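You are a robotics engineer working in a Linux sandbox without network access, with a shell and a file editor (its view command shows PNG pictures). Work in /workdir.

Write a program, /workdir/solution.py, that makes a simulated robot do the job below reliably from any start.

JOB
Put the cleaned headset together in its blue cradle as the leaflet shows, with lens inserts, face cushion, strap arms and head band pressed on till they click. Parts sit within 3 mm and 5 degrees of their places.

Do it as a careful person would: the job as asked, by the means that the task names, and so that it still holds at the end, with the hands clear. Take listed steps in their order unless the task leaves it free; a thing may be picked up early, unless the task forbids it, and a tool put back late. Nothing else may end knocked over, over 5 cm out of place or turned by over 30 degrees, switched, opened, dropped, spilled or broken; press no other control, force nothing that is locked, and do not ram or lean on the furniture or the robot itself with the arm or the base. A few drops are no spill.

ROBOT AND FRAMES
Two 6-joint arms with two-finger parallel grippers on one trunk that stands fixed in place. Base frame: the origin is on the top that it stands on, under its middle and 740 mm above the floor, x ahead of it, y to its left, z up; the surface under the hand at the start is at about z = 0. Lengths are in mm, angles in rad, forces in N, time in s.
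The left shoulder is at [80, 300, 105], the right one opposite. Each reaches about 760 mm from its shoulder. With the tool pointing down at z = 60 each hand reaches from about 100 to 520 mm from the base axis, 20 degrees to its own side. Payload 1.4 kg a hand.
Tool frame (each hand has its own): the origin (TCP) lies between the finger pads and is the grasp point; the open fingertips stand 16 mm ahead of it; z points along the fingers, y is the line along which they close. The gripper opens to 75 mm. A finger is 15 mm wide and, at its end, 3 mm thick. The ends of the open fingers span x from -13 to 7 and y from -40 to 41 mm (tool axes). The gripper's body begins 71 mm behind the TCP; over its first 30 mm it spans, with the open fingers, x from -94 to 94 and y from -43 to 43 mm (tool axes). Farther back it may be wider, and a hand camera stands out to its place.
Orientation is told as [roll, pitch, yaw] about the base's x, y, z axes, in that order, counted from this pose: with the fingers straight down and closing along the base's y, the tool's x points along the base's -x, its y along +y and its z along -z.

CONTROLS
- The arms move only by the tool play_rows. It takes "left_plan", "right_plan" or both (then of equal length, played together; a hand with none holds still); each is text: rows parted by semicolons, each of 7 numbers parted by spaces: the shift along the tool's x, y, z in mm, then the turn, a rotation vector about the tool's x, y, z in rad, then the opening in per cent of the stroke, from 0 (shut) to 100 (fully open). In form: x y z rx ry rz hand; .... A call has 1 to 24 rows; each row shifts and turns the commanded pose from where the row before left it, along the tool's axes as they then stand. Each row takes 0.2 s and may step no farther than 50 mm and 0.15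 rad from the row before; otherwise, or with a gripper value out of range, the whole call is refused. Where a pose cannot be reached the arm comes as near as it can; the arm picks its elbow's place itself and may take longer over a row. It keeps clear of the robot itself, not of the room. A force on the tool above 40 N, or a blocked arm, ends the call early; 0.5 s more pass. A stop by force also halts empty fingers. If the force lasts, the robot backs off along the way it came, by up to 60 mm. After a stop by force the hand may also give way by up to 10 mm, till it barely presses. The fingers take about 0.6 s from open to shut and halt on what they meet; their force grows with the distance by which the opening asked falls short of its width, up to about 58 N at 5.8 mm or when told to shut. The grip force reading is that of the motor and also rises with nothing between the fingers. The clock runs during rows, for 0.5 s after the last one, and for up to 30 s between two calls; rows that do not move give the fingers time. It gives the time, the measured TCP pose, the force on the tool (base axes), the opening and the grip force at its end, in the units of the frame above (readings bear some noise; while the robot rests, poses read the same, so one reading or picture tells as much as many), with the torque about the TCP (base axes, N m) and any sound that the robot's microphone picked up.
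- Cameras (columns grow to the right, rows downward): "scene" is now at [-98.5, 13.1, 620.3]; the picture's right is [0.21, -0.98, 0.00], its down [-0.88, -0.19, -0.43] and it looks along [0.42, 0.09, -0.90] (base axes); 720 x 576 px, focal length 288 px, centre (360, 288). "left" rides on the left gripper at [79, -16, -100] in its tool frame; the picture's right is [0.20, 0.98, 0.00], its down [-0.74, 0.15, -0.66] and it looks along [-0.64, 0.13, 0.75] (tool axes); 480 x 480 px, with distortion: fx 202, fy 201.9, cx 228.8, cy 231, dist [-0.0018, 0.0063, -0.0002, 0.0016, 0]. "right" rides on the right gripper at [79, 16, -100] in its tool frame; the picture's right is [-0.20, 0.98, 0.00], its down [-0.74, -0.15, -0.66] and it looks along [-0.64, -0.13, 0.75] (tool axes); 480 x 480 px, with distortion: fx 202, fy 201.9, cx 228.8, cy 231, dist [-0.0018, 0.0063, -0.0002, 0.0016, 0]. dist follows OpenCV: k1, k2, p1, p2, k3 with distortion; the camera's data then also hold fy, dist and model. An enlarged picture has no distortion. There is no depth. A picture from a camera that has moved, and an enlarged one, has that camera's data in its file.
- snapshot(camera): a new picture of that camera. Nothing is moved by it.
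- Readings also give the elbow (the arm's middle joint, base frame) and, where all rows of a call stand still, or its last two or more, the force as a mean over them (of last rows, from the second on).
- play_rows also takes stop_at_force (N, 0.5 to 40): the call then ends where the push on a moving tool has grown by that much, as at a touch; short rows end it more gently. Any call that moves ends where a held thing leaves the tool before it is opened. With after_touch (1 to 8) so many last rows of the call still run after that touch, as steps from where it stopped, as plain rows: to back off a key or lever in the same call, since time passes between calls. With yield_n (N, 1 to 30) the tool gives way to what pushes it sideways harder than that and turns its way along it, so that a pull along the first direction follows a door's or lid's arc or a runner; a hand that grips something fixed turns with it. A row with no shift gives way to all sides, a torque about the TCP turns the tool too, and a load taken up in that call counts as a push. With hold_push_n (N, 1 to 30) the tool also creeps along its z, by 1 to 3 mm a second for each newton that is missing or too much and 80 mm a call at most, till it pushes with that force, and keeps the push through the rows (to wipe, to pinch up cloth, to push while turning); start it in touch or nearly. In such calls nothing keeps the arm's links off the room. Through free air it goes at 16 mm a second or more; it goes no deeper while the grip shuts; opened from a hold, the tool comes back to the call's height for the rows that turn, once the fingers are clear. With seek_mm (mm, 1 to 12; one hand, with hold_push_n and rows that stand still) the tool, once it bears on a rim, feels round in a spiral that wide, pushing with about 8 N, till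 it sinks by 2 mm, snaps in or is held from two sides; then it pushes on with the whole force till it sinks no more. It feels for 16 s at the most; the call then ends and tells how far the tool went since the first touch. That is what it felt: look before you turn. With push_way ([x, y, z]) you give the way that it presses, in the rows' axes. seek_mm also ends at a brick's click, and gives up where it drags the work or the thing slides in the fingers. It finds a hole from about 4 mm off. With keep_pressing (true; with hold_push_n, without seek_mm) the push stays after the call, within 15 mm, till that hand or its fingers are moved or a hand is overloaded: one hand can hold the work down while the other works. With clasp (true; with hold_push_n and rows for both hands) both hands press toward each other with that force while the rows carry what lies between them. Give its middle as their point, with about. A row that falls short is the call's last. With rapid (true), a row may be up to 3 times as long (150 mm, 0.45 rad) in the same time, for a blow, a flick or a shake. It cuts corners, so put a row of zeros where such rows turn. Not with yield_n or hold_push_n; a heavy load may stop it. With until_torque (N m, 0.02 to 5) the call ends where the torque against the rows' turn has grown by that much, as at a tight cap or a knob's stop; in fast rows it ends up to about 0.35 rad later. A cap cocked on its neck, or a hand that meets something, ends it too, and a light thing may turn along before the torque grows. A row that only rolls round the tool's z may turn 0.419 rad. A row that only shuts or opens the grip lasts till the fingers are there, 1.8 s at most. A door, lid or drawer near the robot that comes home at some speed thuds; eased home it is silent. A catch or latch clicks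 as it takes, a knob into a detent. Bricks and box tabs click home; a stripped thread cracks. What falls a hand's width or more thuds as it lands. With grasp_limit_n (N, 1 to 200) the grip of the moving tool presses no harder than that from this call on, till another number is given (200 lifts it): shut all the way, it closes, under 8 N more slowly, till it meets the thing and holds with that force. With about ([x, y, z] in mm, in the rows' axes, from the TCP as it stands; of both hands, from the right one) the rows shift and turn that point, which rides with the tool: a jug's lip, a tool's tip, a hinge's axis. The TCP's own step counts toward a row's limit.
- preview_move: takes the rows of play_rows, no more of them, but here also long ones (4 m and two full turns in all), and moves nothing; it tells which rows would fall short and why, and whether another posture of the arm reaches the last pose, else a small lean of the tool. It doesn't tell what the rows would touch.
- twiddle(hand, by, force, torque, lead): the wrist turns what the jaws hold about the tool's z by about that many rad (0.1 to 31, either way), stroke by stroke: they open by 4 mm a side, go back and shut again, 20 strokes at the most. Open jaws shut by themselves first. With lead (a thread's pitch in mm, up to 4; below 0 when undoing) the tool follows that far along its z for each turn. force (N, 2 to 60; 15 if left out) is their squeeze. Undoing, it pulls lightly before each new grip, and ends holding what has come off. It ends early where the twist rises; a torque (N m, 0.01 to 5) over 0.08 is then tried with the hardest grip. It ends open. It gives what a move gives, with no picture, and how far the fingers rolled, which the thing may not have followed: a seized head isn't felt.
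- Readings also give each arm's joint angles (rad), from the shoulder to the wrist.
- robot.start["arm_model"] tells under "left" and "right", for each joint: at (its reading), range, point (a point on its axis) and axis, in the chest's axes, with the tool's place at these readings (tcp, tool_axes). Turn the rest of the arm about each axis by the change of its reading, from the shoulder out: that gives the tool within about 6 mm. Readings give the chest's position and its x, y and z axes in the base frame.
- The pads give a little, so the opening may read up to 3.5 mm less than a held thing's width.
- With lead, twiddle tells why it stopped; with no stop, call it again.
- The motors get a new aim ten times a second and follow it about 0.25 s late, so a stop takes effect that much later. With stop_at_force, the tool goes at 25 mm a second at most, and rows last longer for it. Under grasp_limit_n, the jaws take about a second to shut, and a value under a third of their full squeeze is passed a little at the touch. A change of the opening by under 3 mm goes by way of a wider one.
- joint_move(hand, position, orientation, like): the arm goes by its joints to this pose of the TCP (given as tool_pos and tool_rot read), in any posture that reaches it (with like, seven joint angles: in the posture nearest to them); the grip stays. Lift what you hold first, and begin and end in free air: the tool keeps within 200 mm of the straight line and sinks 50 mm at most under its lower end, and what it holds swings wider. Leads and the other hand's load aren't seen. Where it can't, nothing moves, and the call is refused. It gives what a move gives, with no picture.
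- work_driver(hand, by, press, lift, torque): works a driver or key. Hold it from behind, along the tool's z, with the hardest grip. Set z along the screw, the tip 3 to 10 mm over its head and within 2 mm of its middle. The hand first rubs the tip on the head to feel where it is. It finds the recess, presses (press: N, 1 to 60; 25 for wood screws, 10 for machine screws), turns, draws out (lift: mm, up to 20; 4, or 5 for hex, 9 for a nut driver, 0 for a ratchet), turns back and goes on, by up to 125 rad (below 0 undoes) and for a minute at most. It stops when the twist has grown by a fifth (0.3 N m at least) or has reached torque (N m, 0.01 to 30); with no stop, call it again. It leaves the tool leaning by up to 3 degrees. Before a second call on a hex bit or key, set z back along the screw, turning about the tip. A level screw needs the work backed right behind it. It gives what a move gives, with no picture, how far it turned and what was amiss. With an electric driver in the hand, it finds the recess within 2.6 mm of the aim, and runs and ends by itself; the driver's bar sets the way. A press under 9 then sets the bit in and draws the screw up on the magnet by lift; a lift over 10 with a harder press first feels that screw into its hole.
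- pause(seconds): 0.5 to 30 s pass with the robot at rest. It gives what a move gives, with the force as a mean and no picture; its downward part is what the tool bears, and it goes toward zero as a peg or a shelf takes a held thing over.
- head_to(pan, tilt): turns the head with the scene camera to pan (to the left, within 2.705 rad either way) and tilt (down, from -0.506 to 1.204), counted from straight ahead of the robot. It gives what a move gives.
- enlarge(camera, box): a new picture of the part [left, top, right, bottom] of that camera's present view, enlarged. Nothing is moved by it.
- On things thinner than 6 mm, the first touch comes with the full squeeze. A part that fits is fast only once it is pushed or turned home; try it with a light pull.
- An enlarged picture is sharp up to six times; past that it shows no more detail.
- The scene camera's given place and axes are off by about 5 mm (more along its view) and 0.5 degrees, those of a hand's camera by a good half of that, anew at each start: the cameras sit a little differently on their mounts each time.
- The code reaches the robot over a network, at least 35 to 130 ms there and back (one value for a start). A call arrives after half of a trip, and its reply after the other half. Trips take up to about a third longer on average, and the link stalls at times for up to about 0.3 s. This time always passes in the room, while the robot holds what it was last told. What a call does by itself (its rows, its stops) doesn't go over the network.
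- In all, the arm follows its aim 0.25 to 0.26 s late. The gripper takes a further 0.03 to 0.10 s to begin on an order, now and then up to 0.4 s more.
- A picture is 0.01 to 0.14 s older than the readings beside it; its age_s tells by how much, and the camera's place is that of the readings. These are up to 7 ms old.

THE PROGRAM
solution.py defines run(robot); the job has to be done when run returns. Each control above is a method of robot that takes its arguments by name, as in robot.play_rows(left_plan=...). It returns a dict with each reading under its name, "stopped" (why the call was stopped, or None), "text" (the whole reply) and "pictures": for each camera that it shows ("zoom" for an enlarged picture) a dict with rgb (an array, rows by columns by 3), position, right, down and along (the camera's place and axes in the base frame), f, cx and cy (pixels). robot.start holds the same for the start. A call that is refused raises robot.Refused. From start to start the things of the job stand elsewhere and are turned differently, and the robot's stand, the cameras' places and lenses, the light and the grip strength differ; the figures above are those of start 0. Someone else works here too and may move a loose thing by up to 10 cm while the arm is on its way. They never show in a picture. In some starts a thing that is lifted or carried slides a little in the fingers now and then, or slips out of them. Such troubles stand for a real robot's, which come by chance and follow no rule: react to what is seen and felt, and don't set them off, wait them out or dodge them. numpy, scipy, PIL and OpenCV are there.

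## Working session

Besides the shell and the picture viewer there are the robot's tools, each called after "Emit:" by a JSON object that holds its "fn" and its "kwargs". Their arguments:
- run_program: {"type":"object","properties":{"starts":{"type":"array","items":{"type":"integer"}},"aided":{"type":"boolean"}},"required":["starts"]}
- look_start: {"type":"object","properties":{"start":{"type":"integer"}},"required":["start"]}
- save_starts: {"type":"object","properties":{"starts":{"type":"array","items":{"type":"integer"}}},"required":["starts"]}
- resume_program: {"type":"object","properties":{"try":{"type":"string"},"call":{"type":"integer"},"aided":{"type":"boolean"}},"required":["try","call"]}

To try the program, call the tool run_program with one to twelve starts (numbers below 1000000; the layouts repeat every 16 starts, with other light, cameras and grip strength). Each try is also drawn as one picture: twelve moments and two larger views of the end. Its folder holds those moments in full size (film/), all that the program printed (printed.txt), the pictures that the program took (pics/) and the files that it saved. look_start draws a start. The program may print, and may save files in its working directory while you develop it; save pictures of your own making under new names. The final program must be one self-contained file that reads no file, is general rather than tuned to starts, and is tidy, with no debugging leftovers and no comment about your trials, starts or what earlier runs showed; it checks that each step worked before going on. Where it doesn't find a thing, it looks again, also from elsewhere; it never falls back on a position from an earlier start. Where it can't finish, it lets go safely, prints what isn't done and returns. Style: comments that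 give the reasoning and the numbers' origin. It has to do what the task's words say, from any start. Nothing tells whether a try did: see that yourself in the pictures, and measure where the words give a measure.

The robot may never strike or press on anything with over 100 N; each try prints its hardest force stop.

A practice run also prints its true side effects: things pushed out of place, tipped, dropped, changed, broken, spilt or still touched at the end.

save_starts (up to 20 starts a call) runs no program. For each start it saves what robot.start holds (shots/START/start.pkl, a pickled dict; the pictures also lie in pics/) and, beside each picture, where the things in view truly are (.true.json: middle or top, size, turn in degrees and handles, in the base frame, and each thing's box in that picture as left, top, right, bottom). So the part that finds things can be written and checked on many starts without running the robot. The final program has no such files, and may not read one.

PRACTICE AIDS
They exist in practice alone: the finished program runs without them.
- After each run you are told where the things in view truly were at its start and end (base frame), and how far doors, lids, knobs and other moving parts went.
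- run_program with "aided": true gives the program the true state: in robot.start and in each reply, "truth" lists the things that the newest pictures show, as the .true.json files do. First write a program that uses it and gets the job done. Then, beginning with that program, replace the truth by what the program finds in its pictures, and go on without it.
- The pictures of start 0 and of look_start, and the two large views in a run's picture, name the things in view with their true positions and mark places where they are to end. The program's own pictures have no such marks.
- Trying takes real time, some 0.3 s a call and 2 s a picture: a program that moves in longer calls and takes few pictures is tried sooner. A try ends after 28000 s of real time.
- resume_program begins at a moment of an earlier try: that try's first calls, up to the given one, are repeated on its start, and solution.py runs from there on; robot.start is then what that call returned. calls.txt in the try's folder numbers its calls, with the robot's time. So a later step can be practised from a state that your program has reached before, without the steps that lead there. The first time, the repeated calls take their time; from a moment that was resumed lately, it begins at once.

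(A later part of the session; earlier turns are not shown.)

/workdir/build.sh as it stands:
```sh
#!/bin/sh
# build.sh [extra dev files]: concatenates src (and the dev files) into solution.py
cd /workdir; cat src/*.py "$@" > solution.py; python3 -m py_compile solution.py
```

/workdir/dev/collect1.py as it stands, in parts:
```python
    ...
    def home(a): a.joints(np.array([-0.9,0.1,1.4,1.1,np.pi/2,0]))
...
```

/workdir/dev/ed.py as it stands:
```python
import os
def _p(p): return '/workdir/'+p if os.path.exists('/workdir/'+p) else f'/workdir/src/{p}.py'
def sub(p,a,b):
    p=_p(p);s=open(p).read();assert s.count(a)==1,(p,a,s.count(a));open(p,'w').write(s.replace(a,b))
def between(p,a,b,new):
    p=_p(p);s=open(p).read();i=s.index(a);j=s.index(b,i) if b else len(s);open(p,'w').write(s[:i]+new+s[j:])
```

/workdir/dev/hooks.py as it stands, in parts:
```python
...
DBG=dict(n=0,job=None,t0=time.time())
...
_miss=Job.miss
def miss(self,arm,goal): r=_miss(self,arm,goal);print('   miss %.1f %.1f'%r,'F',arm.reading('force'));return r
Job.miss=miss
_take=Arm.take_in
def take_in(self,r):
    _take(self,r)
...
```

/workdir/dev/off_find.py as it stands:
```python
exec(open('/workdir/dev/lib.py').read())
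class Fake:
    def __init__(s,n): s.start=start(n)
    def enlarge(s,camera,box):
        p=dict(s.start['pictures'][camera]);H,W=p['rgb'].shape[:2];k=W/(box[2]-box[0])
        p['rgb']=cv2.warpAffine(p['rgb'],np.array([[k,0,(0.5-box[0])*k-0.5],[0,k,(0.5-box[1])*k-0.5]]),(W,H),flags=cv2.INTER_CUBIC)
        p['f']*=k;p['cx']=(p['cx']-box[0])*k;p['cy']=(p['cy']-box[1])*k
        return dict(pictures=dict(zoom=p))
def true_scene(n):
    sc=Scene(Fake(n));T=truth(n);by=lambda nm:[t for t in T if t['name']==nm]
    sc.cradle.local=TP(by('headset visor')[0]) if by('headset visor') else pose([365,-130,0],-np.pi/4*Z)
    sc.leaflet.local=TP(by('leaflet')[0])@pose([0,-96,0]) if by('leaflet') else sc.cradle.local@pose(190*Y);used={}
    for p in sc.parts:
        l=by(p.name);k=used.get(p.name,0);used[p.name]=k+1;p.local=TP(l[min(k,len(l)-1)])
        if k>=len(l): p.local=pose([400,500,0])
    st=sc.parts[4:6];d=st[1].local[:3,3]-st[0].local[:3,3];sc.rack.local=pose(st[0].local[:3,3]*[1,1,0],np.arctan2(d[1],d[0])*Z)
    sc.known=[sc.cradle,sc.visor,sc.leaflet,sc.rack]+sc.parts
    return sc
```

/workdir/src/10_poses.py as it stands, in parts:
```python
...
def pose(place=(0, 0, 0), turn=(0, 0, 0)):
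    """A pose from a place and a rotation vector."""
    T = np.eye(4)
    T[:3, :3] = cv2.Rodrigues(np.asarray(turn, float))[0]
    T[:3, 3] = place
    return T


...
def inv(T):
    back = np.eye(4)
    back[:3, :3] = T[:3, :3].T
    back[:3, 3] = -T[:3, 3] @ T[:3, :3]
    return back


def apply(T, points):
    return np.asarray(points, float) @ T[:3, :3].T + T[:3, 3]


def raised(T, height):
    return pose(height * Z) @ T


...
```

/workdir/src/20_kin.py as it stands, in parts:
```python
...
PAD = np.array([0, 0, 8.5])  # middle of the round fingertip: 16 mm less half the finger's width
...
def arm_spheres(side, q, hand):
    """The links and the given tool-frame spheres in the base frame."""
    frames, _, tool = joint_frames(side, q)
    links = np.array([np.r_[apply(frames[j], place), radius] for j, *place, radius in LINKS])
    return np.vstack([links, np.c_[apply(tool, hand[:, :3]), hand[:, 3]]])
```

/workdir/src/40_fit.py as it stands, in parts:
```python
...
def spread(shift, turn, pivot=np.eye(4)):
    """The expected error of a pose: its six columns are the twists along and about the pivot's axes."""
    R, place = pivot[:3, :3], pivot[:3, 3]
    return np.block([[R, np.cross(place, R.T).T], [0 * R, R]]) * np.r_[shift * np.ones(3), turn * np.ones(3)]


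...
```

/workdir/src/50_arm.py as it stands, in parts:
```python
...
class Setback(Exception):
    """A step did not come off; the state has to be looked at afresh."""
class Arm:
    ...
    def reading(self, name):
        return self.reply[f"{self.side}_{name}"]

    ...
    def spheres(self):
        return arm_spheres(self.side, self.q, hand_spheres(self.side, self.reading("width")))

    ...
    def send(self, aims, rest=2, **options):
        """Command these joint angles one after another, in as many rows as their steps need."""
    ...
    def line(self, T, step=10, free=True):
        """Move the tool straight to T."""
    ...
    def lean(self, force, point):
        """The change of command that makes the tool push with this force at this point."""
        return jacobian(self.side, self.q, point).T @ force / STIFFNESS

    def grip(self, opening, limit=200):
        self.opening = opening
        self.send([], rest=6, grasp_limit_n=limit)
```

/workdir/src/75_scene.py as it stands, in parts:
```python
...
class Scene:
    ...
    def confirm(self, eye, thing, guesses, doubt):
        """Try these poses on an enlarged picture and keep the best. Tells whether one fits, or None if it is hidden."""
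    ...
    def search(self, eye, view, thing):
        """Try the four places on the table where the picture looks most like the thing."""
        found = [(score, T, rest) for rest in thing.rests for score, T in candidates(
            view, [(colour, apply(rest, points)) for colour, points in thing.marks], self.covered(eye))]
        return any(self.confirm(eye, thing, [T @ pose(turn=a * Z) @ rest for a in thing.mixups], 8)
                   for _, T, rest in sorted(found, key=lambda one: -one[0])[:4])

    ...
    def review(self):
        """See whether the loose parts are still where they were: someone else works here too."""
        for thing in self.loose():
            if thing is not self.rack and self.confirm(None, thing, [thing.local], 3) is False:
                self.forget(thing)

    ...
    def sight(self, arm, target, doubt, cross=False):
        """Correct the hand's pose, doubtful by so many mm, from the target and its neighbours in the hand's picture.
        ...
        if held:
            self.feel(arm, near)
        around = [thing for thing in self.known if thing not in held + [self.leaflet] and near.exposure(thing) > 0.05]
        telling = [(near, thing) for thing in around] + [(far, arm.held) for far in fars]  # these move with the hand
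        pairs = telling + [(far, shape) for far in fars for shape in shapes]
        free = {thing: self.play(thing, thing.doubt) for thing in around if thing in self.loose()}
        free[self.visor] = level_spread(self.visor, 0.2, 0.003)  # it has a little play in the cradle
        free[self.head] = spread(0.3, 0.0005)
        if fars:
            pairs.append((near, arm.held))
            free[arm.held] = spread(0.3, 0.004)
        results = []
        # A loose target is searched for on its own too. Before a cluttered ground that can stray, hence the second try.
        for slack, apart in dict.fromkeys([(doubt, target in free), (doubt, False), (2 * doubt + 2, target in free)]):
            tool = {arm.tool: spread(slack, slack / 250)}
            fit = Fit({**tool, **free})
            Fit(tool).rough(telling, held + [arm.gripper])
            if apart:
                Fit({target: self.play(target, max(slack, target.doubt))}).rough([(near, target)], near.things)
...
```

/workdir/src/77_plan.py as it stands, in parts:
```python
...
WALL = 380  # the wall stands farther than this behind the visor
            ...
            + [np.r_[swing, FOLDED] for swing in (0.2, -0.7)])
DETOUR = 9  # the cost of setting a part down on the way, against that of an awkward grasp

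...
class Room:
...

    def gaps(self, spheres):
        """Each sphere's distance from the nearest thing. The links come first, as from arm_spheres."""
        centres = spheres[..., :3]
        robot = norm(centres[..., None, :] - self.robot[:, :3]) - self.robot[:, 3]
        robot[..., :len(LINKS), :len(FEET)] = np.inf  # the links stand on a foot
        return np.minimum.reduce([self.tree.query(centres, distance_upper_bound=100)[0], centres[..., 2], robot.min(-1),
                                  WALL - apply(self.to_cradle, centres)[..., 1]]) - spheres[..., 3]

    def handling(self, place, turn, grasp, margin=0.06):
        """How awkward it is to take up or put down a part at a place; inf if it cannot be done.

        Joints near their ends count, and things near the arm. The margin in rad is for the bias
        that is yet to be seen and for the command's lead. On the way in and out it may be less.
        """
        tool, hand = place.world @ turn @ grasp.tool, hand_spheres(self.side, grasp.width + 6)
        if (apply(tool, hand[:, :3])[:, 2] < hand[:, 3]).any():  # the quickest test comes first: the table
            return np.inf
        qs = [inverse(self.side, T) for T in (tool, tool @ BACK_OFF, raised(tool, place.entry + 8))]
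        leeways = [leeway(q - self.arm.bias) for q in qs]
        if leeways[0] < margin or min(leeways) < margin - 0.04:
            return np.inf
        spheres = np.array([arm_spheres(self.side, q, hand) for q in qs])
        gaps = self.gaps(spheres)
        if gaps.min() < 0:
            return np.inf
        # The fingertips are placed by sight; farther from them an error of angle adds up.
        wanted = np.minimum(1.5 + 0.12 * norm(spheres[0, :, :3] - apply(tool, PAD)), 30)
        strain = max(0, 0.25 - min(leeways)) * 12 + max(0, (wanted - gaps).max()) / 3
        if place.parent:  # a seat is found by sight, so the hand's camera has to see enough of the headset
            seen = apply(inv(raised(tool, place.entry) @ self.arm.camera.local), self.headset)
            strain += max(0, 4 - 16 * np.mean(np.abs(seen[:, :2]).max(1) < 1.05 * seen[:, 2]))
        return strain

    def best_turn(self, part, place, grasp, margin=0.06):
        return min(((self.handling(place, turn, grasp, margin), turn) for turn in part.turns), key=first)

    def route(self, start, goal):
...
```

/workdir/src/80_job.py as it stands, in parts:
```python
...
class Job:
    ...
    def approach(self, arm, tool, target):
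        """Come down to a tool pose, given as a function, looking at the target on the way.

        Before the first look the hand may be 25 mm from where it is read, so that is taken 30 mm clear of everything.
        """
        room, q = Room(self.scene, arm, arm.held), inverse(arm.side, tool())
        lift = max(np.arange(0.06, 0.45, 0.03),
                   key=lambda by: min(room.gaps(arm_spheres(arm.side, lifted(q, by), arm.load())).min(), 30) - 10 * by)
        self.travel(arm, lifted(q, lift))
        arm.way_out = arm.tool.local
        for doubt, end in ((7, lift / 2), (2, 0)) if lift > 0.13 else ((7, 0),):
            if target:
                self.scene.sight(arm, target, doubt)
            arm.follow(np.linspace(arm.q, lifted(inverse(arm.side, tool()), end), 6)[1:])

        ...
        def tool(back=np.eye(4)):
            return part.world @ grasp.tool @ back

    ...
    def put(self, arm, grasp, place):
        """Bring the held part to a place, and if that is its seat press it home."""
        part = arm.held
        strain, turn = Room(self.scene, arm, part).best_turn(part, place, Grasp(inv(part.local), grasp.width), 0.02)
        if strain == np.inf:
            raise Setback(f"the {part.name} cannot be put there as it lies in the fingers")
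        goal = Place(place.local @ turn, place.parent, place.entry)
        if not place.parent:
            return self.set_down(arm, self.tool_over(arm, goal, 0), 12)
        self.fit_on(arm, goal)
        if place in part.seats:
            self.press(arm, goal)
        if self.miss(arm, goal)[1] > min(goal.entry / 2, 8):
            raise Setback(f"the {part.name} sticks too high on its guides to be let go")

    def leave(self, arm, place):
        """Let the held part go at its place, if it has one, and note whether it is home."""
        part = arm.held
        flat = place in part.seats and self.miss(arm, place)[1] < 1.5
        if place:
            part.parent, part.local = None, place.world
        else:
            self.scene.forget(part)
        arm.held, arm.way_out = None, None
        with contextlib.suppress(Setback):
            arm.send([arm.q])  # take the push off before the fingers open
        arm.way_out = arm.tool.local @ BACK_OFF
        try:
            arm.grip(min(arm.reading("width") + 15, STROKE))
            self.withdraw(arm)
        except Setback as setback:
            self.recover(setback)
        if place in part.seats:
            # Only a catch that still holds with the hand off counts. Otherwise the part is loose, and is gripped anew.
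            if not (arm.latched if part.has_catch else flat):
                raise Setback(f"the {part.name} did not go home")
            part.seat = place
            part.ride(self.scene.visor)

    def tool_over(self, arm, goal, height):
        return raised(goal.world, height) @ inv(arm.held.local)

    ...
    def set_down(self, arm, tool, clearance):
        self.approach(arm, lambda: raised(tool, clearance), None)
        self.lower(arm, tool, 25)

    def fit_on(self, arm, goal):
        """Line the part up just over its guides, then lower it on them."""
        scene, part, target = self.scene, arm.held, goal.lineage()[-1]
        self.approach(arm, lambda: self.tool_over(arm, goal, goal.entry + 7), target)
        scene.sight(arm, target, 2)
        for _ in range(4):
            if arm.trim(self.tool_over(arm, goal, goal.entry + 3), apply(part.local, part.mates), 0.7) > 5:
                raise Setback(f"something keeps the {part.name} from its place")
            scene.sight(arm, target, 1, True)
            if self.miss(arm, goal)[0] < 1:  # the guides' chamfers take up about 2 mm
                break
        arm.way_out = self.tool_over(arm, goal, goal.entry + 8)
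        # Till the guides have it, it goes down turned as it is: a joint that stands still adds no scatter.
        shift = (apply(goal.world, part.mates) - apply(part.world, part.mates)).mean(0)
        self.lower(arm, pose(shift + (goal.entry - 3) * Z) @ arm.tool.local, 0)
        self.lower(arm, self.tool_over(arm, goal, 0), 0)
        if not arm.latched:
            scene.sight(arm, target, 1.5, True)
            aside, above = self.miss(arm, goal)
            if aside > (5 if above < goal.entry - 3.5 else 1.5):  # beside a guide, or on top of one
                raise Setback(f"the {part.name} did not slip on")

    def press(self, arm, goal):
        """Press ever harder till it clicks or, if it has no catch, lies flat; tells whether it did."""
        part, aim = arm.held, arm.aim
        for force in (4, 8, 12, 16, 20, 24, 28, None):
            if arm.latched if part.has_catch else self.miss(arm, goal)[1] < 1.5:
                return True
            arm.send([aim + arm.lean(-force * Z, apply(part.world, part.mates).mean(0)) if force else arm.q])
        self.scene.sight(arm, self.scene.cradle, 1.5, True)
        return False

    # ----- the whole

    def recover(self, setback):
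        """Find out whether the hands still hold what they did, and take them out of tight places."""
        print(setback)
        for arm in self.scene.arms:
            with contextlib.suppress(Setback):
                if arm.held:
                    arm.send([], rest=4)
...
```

```bash
cd /workdir && cat > /tmp/e5.py <<'EOF'
exec(open('/workdir/dev/ed.py').read())
sub('75_scene','''        if fars:
            pairs.append((near, arm.held))
            free[arm.held] = spread(0.3, 0.004)''','''        if fars:  # seen from the hand alone, its turn about the pads can be a degree wrong, or 2 mm at a strap's end
            pairs.append((near, arm.held))
            free[arm.held] = spread(np.array([1, 0.3, 1]), np.array([0.004, 0.02, 0.004]), inv(arm.held.local) @ pose(PAD))''')
sub('75_scene','self.confirm(None, thing, [thing.local], 3) is False','self.confirm(None, thing, [thing.local], max(thing.doubt, 3)) is False')
sub('75_scene','''"""Try the four places on the table where the picture looks most like the thing."""''','''"""Try the places on the table where the picture looks most like the thing."""''')
sub('75_scene','sorted(found, key=lambda one: -one[0])[:4])','sorted(found, key=first, reverse=True))')
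sub('80_job','''        if not arm.latched:
            scene.sight(arm, target, 1.5, True)
''','''        if not arm.latched:
            arm.ease()  # a catch that took during the look would go unheard
        if not arm.latched:
            scene.sight(arm, target, 1.5, True)
''')
sub('80_job','''        for force in (4, 8, 12, 16, 20, 24, 28, None):
            if arm.latched if part.has_catch else self.miss(arm, goal)[1] < 1.5:
                return True
            arm.send([aim + arm.lean(-force * Z, apply(part.world, part.mates).mean(0)) if force else arm.q])
        self.scene.sight(arm, self.scene.cradle, 1.5, True)
        return False''','''        for force in (6, 10, 14, 18, 22, 26, 30, 34, None):  # the joints' friction takes about 6 N of it
            if arm.latched if part.has_catch else self.miss(arm, goal)[1] < 1.5:
                return True
            arm.send([aim + arm.lean(-force * Z, apply(part.world, part.mates).mean(0)) if force else arm.q])
        self.scene.sight(arm, self.scene.cradle, 1.5, True)
        return arm.latched''')
sub('80_job','''            arm.send([arm.q])  # take the push off before the fingers open''','''            arm.ease()''')
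sub('50_arm','''    def grip(self''','''    def ease(self):
        """Stop pushing."""
        self.send([self.q])

    def grip(self''')
sub('80_job','''        if not place.parent:
            return self.set_down(arm, self.tool_over(arm, goal, 0), 12)
        self.fit_on(arm, goal)
        if place in part.seats:
            self.press(arm, goal)
        if self.miss(arm, goal)[1] > min(goal.entry / 2, 8):
            raise Setback(f"the {part.name} sticks too high on its guides to be let go")''','''        if place.parent:
            self.fit_on(arm, goal)
        else:
            self.set_down(arm, self.tool_over(arm, goal, 0), 12)
        if place in part.seats:
            self.press(arm, goal)
        if self.miss(arm, goal)[1] > (min(goal.entry / 2, 8) if place.parent else UNSEEN):
            raise Setback(f"the {part.name} has stopped too high to be let go")''')
sub('80_job','''            part.parent, part.local = None, place.world
''','''            part.parent, part.local, part.doubt = None, place.world, 2 if place.parent else 8
''')
sub('80_job','''Before the first look the hand may be 25 mm from where it is read, so that is taken 30 mm clear of everything.''','''The first look is taken 30 mm clear of everything, since till then the hand's place is unsure.''')
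sub('77_plan','''DETOUR = 9''','''UNSEEN = 25  # how far a hand may be from where it is read, before it has looked
DETOUR = 9''')
sub('77_plan','''    def gaps(self, spheres):
        """Each sphere's distance from the nearest thing. The links come first, as from arm_spheres."""''','''    def gaps(self, spheres, berth=0):
        """Each sphere's distance from the nearest thing, less a berth. The links come first, as from arm_spheres."""''')
sub('77_plan','''        return np.minimum.reduce([self.tree.query(centres, distance_upper_bound=100)[0], centres[..., 2], robot.min(-1),
                                  WALL - apply(self.to_cradle, centres)[..., 1]]) - spheres[..., 3]''','''        things = self.tree.query(centres, distance_upper_bound=100)[0] - berth
        wall = WALL - apply(self.to_cradle, centres)[..., 1]
        return np.minimum.reduce([things, wall, centres[..., 2], robot.min(-1)]) - spheres[..., 3]''')
sub('77_plan','''        gaps = self.gaps(spheres)
        if gaps.min()''','''        gaps = self.gaps(spheres, 0 if place.entry else UNSEEN)  # on the bare table there is nothing to take a sight on
        if gaps.min()''')
EOF
python3 /tmp/e5.py; ./build.sh dev/hooks.py; ls runs/028_start7/pics | wc -l;  grep -n "FORCED" -B12 runs/028_start7/log.txt | grep "band\|==" | cut -c1-140;  grep "confirm.*band" runs/028_start7/log.txt | grep True | cut -c1-140 | head -12
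```

```text
382
105-  confirm [73] head head band True [93] [ 321.9 -392.4   -0.     3.2] from guess 0
106-== strap arm [ 522.  -345.4  -42.8] right w 6 lean 35 seat [ 255.3 -115.    23.2  -45.1] t 264.8 real 313
  confirm [19] head head band True [88] [ 321.9 -392.2   -0.     3.2] from guess 7
  confirm [36] head head band True [97] [ 321.9 -392.2   -0.     3.2] from guess 1
  confirm [42] head head band True [95] [ 321.9 -392.2   -0.     3.2] from guess 0
  confirm [58] head head band True [95] [ 321.9 -392.4   -0.     3.2] from guess 0
  confirm [73] head head band True [93] [ 321.9 -392.4   -0.     3.2] from guess 0
  confirm [84] head head band True [92] [ 325.1 -369.    -0.     4.9] from guess 15
  confirm [132] head head band True [91] [ 325.1 -369.1   -0.     4.9] from guess 0
  confirm [137] head head band True [92] [ 325.1 -369.1   -0.     4.9] from guess 0
  confirm [142] head head band True [92] [ 325.1 -369.1   -0.     4.9] from guess 0
  confirm [147] head head band True [91] [ 325.1 -369.1   -0.     4.9] from guess 0
  confirm [152] head head band True [92] [ 325.1 -369.2   -0.     4.9] from guess 0
  confirm [157] head head band True [91] [ 325.1 -369.2   -0.     4.9] from guess 0
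```

View /workdir/runs/028_start7/film/09_335s.png

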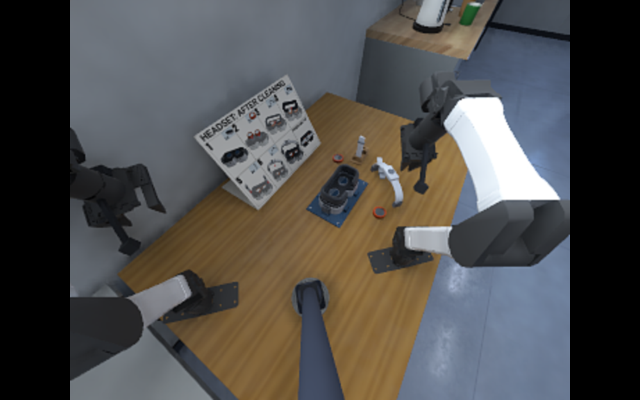

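```bash
cd /workdir && cat > /tmp/e6.py <<'EOF'
exec(open('/workdir/dev/ed.py').read())
between('80_job','    def press(','    # ----- the whole','''    def home(self, arm, goal):
        """Whether the held part has clicked or, if it has no catch, lies flat."""
        return arm.latched if arm.held.has_catch else self.miss(arm, goal)[1] < 1.5

    def press(self, arm, goal):
        """Press ever harder till the part is home; tells whether it is. The catches mostly take at 4 to 9 N."""
        if not self.home(arm, goal):
            arm.line(raised(arm.tool.local, -4), 3, False)  # takes up the joints' friction
        aim, middle = arm.aim, apply(arm.held.world, arm.held.mates).mean(0)
        for force in range(4, 29, 4):
            if not self.home(arm, goal):
                arm.send([aim + arm.lean(-force * Z, middle)])
        if not self.home(arm, goal):
            arm.ease()
            self.scene.sight(arm, self.scene.cradle, 1.5, True)
        return self.home(arm, goal)

''')
sub('80_job','''        flat = place in part.seats and self.miss(arm, place)[1] < 1.5
''','''        home = place in part.seats and self.home(arm, place)
''')
sub('80_job','''            if not (arm.latched if part.has_catch else flat):''','''            if not (arm.latched if part.has_catch else home):''')
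sub('dev/hooks.py',"def miss(self,arm,goal): r=_miss(self,arm,goal);print('   miss %.1f %.1f'%r,'F',arm.reading('force'));return r","""def miss(self,arm,goal):
    r=_miss(self,arm,goal)
    if DBG.get('miss')!=r: print('   miss %.1f %.1f'%r,'F',arm.reading('force'))
    DBG['miss']=r;return r""")
EOF
python3 /tmp/e6.py; ./build.sh dev/hooks.py;  export OMP_NUM_THREADS=1 OPENBLAS_NUM_THREADS=1; (timeout 540 python3 dev/plan3.py 300 340 > /tmp/pa.txt 2>&1 &  timeout 540 python3 dev/plan3.py 6,95,125,27,8,10,21,37,43,50,52,56,148,200,207,217,340,341,342,343,344,345,346,347,348,349,350,351,352,353,354,355,356,357,358,359 >/tmp/pb.txt 2>&1; wait);  cat /tmp/pa.txt /tmp/pb.txt | wc -l; grep -h "FAIL\|Error" /tmp/pa.txt /tmp/pb.txt | cut -c1-220; cat /tmp/pa.txt /tmp/pb.txt | grep -o "[a-z]* [lr] w[0-9]* l[0-9]* [0-9.]*+[0-9.]*[ STOP]*" | awk '{split($5,a,"+"); if (a[1]+a[2]>4.5) print}' | head -20; grep -c STOP /tmp/pa.txt
```

```text
62
face l w13 l30 3.6+1.3 
head r w34 l60 0.8+3.8 
head r w34 l60 2.1+3.8 
face r w13 l30 2.6+2.1 
head r w34 l60 0.7+4.2 
12
```

```bash
cd /workdir && cp -r src /tmp/src_bak7
```

```text
(no output)
```

Emit:
{"fn": "run_program", "kwargs": {"starts": [58,59,60,61,66,67,68,69,71,73,85,89]}}

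```text
start 58: the program ran to its end; ended at 551 s after 331 calls; force stops 0; side effects: none; picture: runs/029_start58/film.png
truly, at the start (base frame, mm): spacer frame middle [410.0, 300.0, 5.0], turned -101.0 degrees; lens insert middle [460.0, 118.0, 7.0], turned -82.0 degrees; strap arm middle [316.0, -162.0, 68.0], turned -64.0 degrees; lens insert middle [191.0, 185.0, 7.0], turned 174.0 degrees; strap arm middle [341.0, -213.0, 68.0], turned -64.0 degrees; face cushion middle [435.0, -170.0, 16.0], turned -88.0 degrees; head band middle [369.0, -350.0, 46.0], turned 153.0 degrees; slotted block middle [328.0, -188.0, 15.0], turned -64.0 degrees; headset visor middle [310.0, 50.0, 39.0], turned -90.0 degrees; leaflet middle [619.0, 50.0, 133.0], turned -90.0 degrees
truly, at the end (base frame, mm): spacer frame middle [310.0, 50.0, 58.0], turned -90.0 degrees; lens insert middle [314.0, 18.0, 60.0], turned 110.0 degrees; strap arm middle [310.0, -41.0, 83.0], turned -90.0 degrees; lens insert middle [314.0, 82.0, 60.0], turned -139.0 degrees; strap arm middle [310.0, 141.0, 83.0], turned -90.0 degrees; face cushion middle [310.0, 50.0, 79.0], turned -90.0 degrees; head band middle [310.0, 50.0, 167.0], turned -90.0 degrees; slotted block middle [329.0, -186.0, 15.0], turned -65.0 degrees; headset visor middle [310.0, 50.0, 39.0], turned -90.0 degrees
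the strap arm did not slip on
The headset is together. | t 550.7 real 644

start 59: the program ran to its end; ended at 479 s after 297 calls; force stops 0; side effects: none; picture: runs/029_start59/film.png
truly, at the start (base frame, mm): spacer frame middle [428.0, 327.0, 5.0], turned -74.0 degrees; lens insert middle [231.0, 259.0, 7.0], turned 98.0 degrees; strap arm middle [231.0, -158.0, 68.0], turned -90.0 degrees; strap arm middle [231.0, -214.0, 68.0], turned -90.0 degrees; face cushion middle [346.0, -175.0, 16.0], turned -94.0 degrees; head band middle [392.0, -333.0, 46.0], turned 165.0 degrees; slotted block middle [231.0, -186.0, 15.0], turned -90.0 degrees; headset visor middle [310.0, 50.0, 39.0], turned -90.0 degrees; leaflet middle [619.0, 50.0, 133.0], turned -90.0 degrees
truly, at the end (base frame, mm): spacer frame middle [310.0, 50.0, 58.0], turned -90.0 degrees; lens insert middle [314.0, 82.0, 60.0], turned -70.0 degrees; strap arm middle [310.0, 142.0, 83.0], turned -90.0 degrees; lens insert middle [314.0, 18.0, 60.0], turned -90.0 degrees; strap arm middle [310.0, -41.0, 83.0], turned -90.0 degrees; face cushion middle [310.0, 50.0, 79.0], turned -90.0 degrees; head band middle [310.0, 50.0, 167.0], turned -90.0 degrees; slotted block middle [233.0, -184.0, 15.0], turned -89.0 degrees; headset visor middle [310.0, 50.0, 39.0], turned -90.0 degrees
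The headset is together. | t 479.3 real 568

start 60: the program ran to its end; ended at 551 s after 345 calls; force stops 0; side effects: none; picture: runs/029_start60/film.png
truly, at the start (base frame, mm): spacer frame middle [387.0, 264.0, 5.0], turned -134.0 degrees; lens insert middle [240.0, 331.0, 7.0], turned 105.0 degrees; strap arm middle [393.0, -230.0, 68.0], turned -89.0 degrees; lens insert middle [132.0, 31.0, 7.0], turned 114.0 degrees; strap arm middle [394.0, -285.0, 68.0], turned -90.0 degrees; face cushion middle [427.0, -444.0, 16.0], turned 38.0 degrees; head band middle [150.0, -178.0, 46.0], turned -99.0 degrees; slotted block middle [394.0, -258.0, 15.0], turned -89.0 degrees; headset visor middle [310.0, -50.0, 39.0], turned -90.0 degrees; leaflet middle [617.0, -31.0, 133.0], turned -90.0 degrees
truly, at the end (base frame, mm): spacer frame middle [310.0, -50.0, 58.0], turned -90.0 degrees; lens insert middle [314.0, -18.0, 60.0], turned 90.0 degrees; strap arm middle [311.0, -141.0, 83.0], turned -88.0 degrees; lens insert middle [314.0, -82.0, 60.0], turned 71.0 degrees; strap arm middle [309.0, 42.0, 83.0], turned -90.0 degrees; face cushion middle [310.0, -50.0, 79.0], turned -90.0 degrees; head band middle [310.0, -50.0, 167.0], turned -89.0 degrees; slotted block middle [395.0, -259.0, 15.0], turned -88.0 degrees; headset visor middle [310.0, -50.0, 39.0], turned -90.0 degrees
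The headset is together. | t 550.8 real 662

start 61: the program ran to its end; ended at 568 s after 350 calls; force stops 0; side effects: none; picture: runs/029_start61/film.png
truly, at the start (base frame, mm): spacer frame middle [234.0, 500.0, 5.0], turned 104.0 degrees; lens insert middle [361.0, 98.0, 7.0], turned 171.0 degrees; strap arm middle [256.0, -50.0, 68.0], turned -101.0 degrees; lens insert middle [62.0, 114.0, 7.0], turned -69.0 degrees; strap arm middle [246.0, -105.0, 68.0], turned -101.0 degrees; face cushion middle [368.0, -222.0, 16.0], turned 20.0 degrees; head band middle [409.0, -74.0, 46.0], turned -3.0 degrees; leaflet middle [512.0, 229.0, 133.0], turned -89.0 degrees; headset visor middle [260.0, 150.0, 39.0], turned -90.0 degrees; slotted block middle [251.0, -77.0, 15.0], turned -101.0 degrees
truly, at the end (base frame, mm): spacer frame middle [260.0, 150.0, 58.0], turned -90.0 degrees; lens insert middle [264.0, 182.0, 60.0], turned 149.0 degrees; strap arm middle [261.0, 58.0, 83.0], turned -90.0 degrees; lens insert middle [264.0, 118.0, 60.0], turned -20.0 degrees; strap arm middle [260.0, 241.0, 83.0], turned -90.0 degrees; face cushion middle [260.0, 150.0, 79.0], turned -90.0 degrees; head band middle [260.0, 150.0, 167.0], turned 90.0 degrees; headset visor middle [260.0, 150.0, 39.0], turned -90.0 degrees; slotted block middle [251.0, -79.0, 15.0], turned -101.0 degrees; leaflet middle [512.0, 229.0, 133.0], turned -89.0 degrees
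The headset is together. | t 567.6 real 653

start 66: the program ran to its end; ended at 544 s after 327 calls; force stops 0; side effects: none; picture: runs/029_start66/film.png
truly, at the start (base frame, mm): spacer frame middle [416.0, 542.0, 5.0], turned 115.0 degrees; lens insert middle [227.0, 297.0, 7.0], turned 149.0 degrees; strap arm middle [288.0, -64.0, 68.0], turned -93.0 degrees; lens insert middle [386.0, 397.0, 7.0], turned 97.0 degrees; strap arm middle [285.0, -120.0, 68.0], turned -93.0 degrees; face cushion middle [392.0, -130.0, 16.0], turned -90.0 degrees; head band middle [93.0, 147.0, 46.0], turned 34.0 degrees; headset visor middle [310.0, 150.0, 39.0], turned -90.0 degrees; leaflet middle [566.0, 171.0, 133.0], turned -91.0 degrees; slotted block middle [287.0, -92.0, 15.0], turned -93.0 degrees
truly, at the end (base frame, mm): spacer frame middle [310.0, 150.0, 58.0], turned -90.0 degrees; lens insert middle [314.0, 182.0, 60.0], turned 55.0 degrees; strap arm middle [310.0, 241.0, 83.0], turned -90.0 degrees; lens insert middle [314.0, 118.0, 60.0], turned 123.0 degrees; strap arm middle [310.0, 59.0, 83.0], turned -90.0 degrees; face cushion middle [310.0, 150.0, 79.0], turned -90.0 degrees; head band middle [310.0, 150.0, 167.0], turned 90.0 degrees; headset visor middle [310.0, 150.0, 39.0], turned -90.0 degrees; slotted block middle [287.0, -94.0, 15.0], turned -93.0 degrees; leaflet middle [566.0, 171.0, 133.0], turned -91.0 degrees
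The headset is together. | t 543.8 real 629

start 67: the program ran to its end; ended at 500 s after 312 calls; force stops 0; side effects: none; picture: runs/029_start67/film.png
truly, at the start (base frame, mm): spacer frame middle [401.0, 264.0, 5.0], turned -5.0 degrees; lens insert middle [138.0, 7.0, 7.0], turned -5.0 degrees; strap arm middle [184.0, -175.0, 68.0], turned -76.0 degrees; lens insert middle [241.0, 143.0, 7.0], turned -136.0 degrees; strap arm middle [198.0, -229.0, 68.0], turned -76.0 degrees; face cushion middle [453.0, -195.0, 16.0], turned -81.0 degrees; head band middle [262.0, -351.0, 46.0], turned -162.0 degrees; slotted block middle [191.0, -202.0, 15.0], turned -76.0 degrees; headset visor middle [310.0, -50.0, 39.0], turned -90.0 degrees; leaflet middle [619.0, -50.0, 133.0], turned -90.0 degrees
truly, at the end (base frame, mm): spacer frame middle [310.0, -51.0, 58.0], turned -90.0 degrees; lens insert middle [314.0, -82.0, 60.0], turned 160.0 degrees; strap arm middle [310.0, 41.0, 83.0], turned -90.0 degrees; lens insert middle [314.0, -18.0, 60.0], turned -31.0 degrees; strap arm middle [310.0, -142.0, 83.0], turned -90.0 degrees; face cushion middle [310.0, -50.0, 79.0], turned -90.0 degrees; head band middle [310.0, -50.0, 167.0], turned -90.0 degrees; slotted block middle [192.0, -202.0, 15.0], turned -75.0 degrees; headset visor middle [310.0, -50.0, 39.0], turned -90.0 degrees
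The headset is together. | t 500.3 real 593

start 68: the program ran to its end; ended at 464 s after 282 calls; force stops 0; side effects: none; picture: runs/029_start68/film.png
truly, at the start (base frame, mm): spacer frame middle [418.0, 375.0, 5.0], turned -84.0 degrees; lens insert middle [438.0, 115.0, 7.0], turned 38.0 degrees; strap arm middle [243.0, -67.0, 68.0], turned -116.0 degrees; lens insert middle [242.0, 304.0, 7.0], turned -98.0 degrees; strap arm middle [218.0, -117.0, 68.0], turned -116.0 degrees; face cushion middle [405.0, -128.0, 16.0], turned -75.0 degrees; head band middle [396.0, -264.0, 46.0], turned -6.0 degrees; headset visor middle [310.0, 100.0, 39.0], turned -90.0 degrees; leaflet middle [607.0, 111.0, 133.0], turned -89.0 degrees; slotted block middle [231.0, -92.0, 15.0], turned -116.0 degrees
truly, at the end (base frame, mm): spacer frame middle [310.0, 100.0, 58.0], turned -91.0 degrees; lens insert middle [314.0, 132.0, 60.0], turned 80.0 degrees; strap arm middle [311.0, 192.0, 83.0], turned -90.0 degrees; lens insert middle [314.0, 68.0, 60.0], turned -100.0 degrees; strap arm middle [309.0, 9.0, 83.0], turned -90.0 degrees; face cushion middle [310.0, 100.0, 79.0], turned -91.0 degrees; head band middle [310.0, 100.0, 167.0], turned 90.0 degrees; headset visor middle [310.0, 100.0, 39.0], turned -91.0 degrees; slotted block middle [232.0, -95.0, 15.0], turned -117.0 degrees; leaflet middle [607.0, 111.0, 133.0], turned -89.0 degrees
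The headset is together. | t 464.3 real 565

start 69: the program ran to its end; ended at 565 s after 350 calls; force stops 0; side effects: none; picture: runs/029_start69/film.png
truly, at the start (base frame, mm): spacer frame middle [180.0, 483.0, 5.0], turned 4.0 degrees; lens insert middle [321.0, 507.0, 7.0], turned 125.0 degrees; strap arm middle [225.0, 42.0, 68.0], turned -54.0 degrees; lens insert middle [400.0, 566.0, 7.0], turned 72.0 degrees; strap arm middle [258.0, -3.0, 68.0], turned -54.0 degrees; face cushion middle [253.0, -205.0, 16.0], turned 30.0 degrees; head band middle [427.0, 8.0, 46.0], turned 73.0 degrees; slotted block middle [242.0, 20.0, 15.0], turned -54.0 degrees; headset visor middle [310.0, 250.0, 39.0], turned -90.0 degrees
truly, at the end (base frame, mm): spacer frame middle [309.0, 250.0, 58.0], turned -90.0 degrees; lens insert middle [314.0, 218.0, 60.0], turned 120.0 degrees; strap arm middle [310.0, 341.0, 83.0], turned 90.0 degrees; lens insert middle [314.0, 282.0, 60.0], turned 66.0 degrees; strap arm middle [310.0, 159.0, 83.0], turned -90.0 degrees; face cushion middle [310.0, 250.0, 79.0], turned -90.0 degrees; head band middle [310.0, 250.0, 167.0], turned 90.0 degrees; headset visor middle [310.0, 250.0, 39.0], turned -90.0 degrees; leaflet middle [612.0, 320.0, 133.0], turned -90.0 degrees; slotted block middle [243.0, 17.0, 15.0], turned -54.0 degrees
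The headset is together. | t 564.6 real 642

start 71: the program ran to its end; ended at 637 s after 382 calls; force stops 0; side effects: none; picture: runs/029_start71/film.png
truly, at the start (base frame, mm): spacer frame middle [225.0, 148.0, 5.0], turned 32.0 degrees; lens insert middle [514.0, -219.0, 7.0], turned -65.0 degrees; strap arm middle [489.0, -299.0, 68.0], turned -42.0 degrees; lens insert middle [222.0, -292.0, 7.0], turned 136.0 degrees; strap arm middle [531.0, -336.0, 68.0], turned -42.0 degrees; face cushion middle [486.0, -528.0, 16.0], turned 145.0 degrees; head band middle [328.0, -382.0, 46.0], turned 3.0 degrees; leaflet middle [543.0, 49.0, 133.0], turned -45.0 degrees
truly, at the end (base frame, mm): spacer frame middle [325.0, -170.0, 58.0], turned -45.0 degrees; lens insert middle [305.0, -144.0, 60.0], turned -85.0 degrees; strap arm middle [389.0, -235.0, 83.0], turned -46.0 degrees; lens insert middle [350.0, -190.0, 60.0], turned -46.0 degrees; strap arm middle [261.0, -105.0, 83.0], turned -45.0 degrees; face cushion middle [325.0, -170.0, 79.0], turned -45.0 degrees; head band middle [325.0, -170.0, 167.0], turned 135.0 degrees; headset visor middle [325.0, -170.0, 39.0], turned -45.0 degrees; slotted block middle [511.0, -318.0, 15.0], turned -42.0 degrees; leaflet middle [543.0, 49.0, 133.0], turned -45.0 degrees
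The headset is together. | t 637.2 real 758

start 73: the program ran to its end; ended at 626 s after 355 calls; force stops 0; side effects: none; picture: runs/029_start73/film.png
truly, at the start (base frame, mm): spacer frame middle [290.0, 551.0, 5.0], turned -135.0 degrees; lens insert middle [163.0, 150.0, 7.0], turned 31.0 degrees; strap arm middle [263.0, 91.0, 68.0], turned -94.0 degrees; strap arm middle [259.0, 36.0, 68.0], turned -94.0 degrees; face cushion middle [409.0, -99.0, 16.0], turned -26.0 degrees; head band middle [197.0, -158.0, 46.0], turned 65.0 degrees; slotted block middle [261.0, 63.0, 15.0], turned -94.0 degrees; headset visor middle [310.0, 250.0, 39.0], turned -90.0 degrees
truly, at the end (base frame, mm): spacer frame middle [310.0, 249.0, 58.0], turned -90.0 degrees; lens insert middle [314.0, 218.0, 60.0], turned -159.0 degrees; strap arm middle [310.0, 158.0, 83.0], turned -90.0 degrees; lens insert middle [314.0, 282.0, 60.0], turned -135.0 degrees; strap arm middle [310.0, 341.0, 83.0], turned -90.0 degrees; face cushion middle [310.0, 250.0, 79.0], turned -90.0 degrees; head band middle [310.0, 250.0, 167.0], turned 90.0 degrees; headset visor middle [310.0, 250.0, 39.0], turned -90.0 degrees; slotted block middle [262.0, 63.0, 15.0], turned -94.0 degrees; leaflet middle [596.0, 275.0, 133.0], turned -87.0 degrees
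the spacer frame is not seen where it should be
The headset is together. | t 625.7 real 667

start 85: the program ran to its end; ended at 697 s after 439 calls; force stops 0; side effects: none; picture: runs/029_start85/film.png
truly, at the start (base frame, mm): spacer frame middle [180.0, 483.0, 5.0], turned 4.0 degrees; lens insert middle [321.0, 507.0, 7.0], turned 125.0 degrees; strap arm middle [225.0, 42.0, 68.0], turned -54.0 degrees; lens insert middle [400.0, 566.0, 7.0], turned 72.0 degrees; strap arm middle [258.0, -3.0, 68.0], turned -54.0 degrees; face cushion middle [253.0, -205.0, 16.0], turned 30.0 degrees; head band middle [427.0, 8.0, 46.0], turned 73.0 degrees; slotted block middle [242.0, 20.0, 15.0], turned -54.0 degrees; headset visor middle [310.0, 250.0, 39.0], turned -90.0 degrees
truly, at the end (base frame, mm): spacer frame middle [310.0, 250.0, 58.0], turned -90.0 degrees; lens insert middle [314.0, 219.0, 60.0], turned 30.0 degrees; strap arm middle [310.0, 342.0, 83.0], turned 90.0 degrees; lens insert middle [314.0, 283.0, 60.0], turned -129.0 degrees; strap arm middle [311.0, 159.0, 83.0], turned -90.0 degrees; face cushion middle [310.0, 251.0, 79.0], turned -89.0 degrees; head band middle [310.0, 251.0, 167.0], turned 91.0 degrees; headset visor middle [310.0, 251.0, 39.0], turned -90.0 degrees; slotted block middle [243.0, 20.0, 15.0], turned -52.0 degrees; leaflet middle [612.0, 320.0, 133.0], turned -90.0 degrees
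the cradle is not seen where it should be
the cradle is not seen where it should be
the cradle is not seen where it should be
the cradle is not seen where it should be
The headset is together. | t 696.8 real 759

start 89: the program ran to its end; ended at 623 s after 355 calls; force stops 0; side effects: none; picture: runs/029_start89/film.png
truly, at the start (base frame, mm): spacer frame middle [290.0, 551.0, 5.0], turned -135.0 degrees; lens insert middle [163.0, 150.0, 7.0], turned 31.0 degrees; strap arm middle [263.0, 91.0, 68.0], turned -94.0 degrees; strap arm middle [259.0, 36.0, 68.0], turned -94.0 degrees; face cushion middle [409.0, -99.0, 16.0], turned -26.0 degrees; head band middle [197.0, -158.0, 46.0], turned 65.0 degrees; slotted block middle [261.0, 63.0, 15.0], turned -94.0 degrees; headset visor middle [310.0, 250.0, 39.0], turned -90.0 degrees
truly, at the end (base frame, mm): spacer frame middle [310.0, 249.0, 58.0], turned -90.0 degrees; lens insert middle [314.0, 218.0, 60.0], turned -150.0 degrees; strap arm middle [310.0, 158.0, 83.0], turned -91.0 degrees; lens insert middle [314.0, 282.0, 60.0], turned -135.0 degrees; strap arm middle [310.0, 341.0, 83.0], turned -90.0 degrees; face cushion middle [310.0, 250.0, 79.0], turned -90.0 degrees; head band middle [310.0, 250.0, 167.0], turned 90.0 degrees; headset visor middle [310.0, 250.0, 39.0], turned -90.0 degrees; slotted block middle [262.0, 63.0, 15.0], turned -94.0 degrees; leaflet middle [596.0, 275.0, 133.0], turned -87.0 degrees
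the spacer frame is not seen where it should be
The headset is together. | t 622.9 real 673
```

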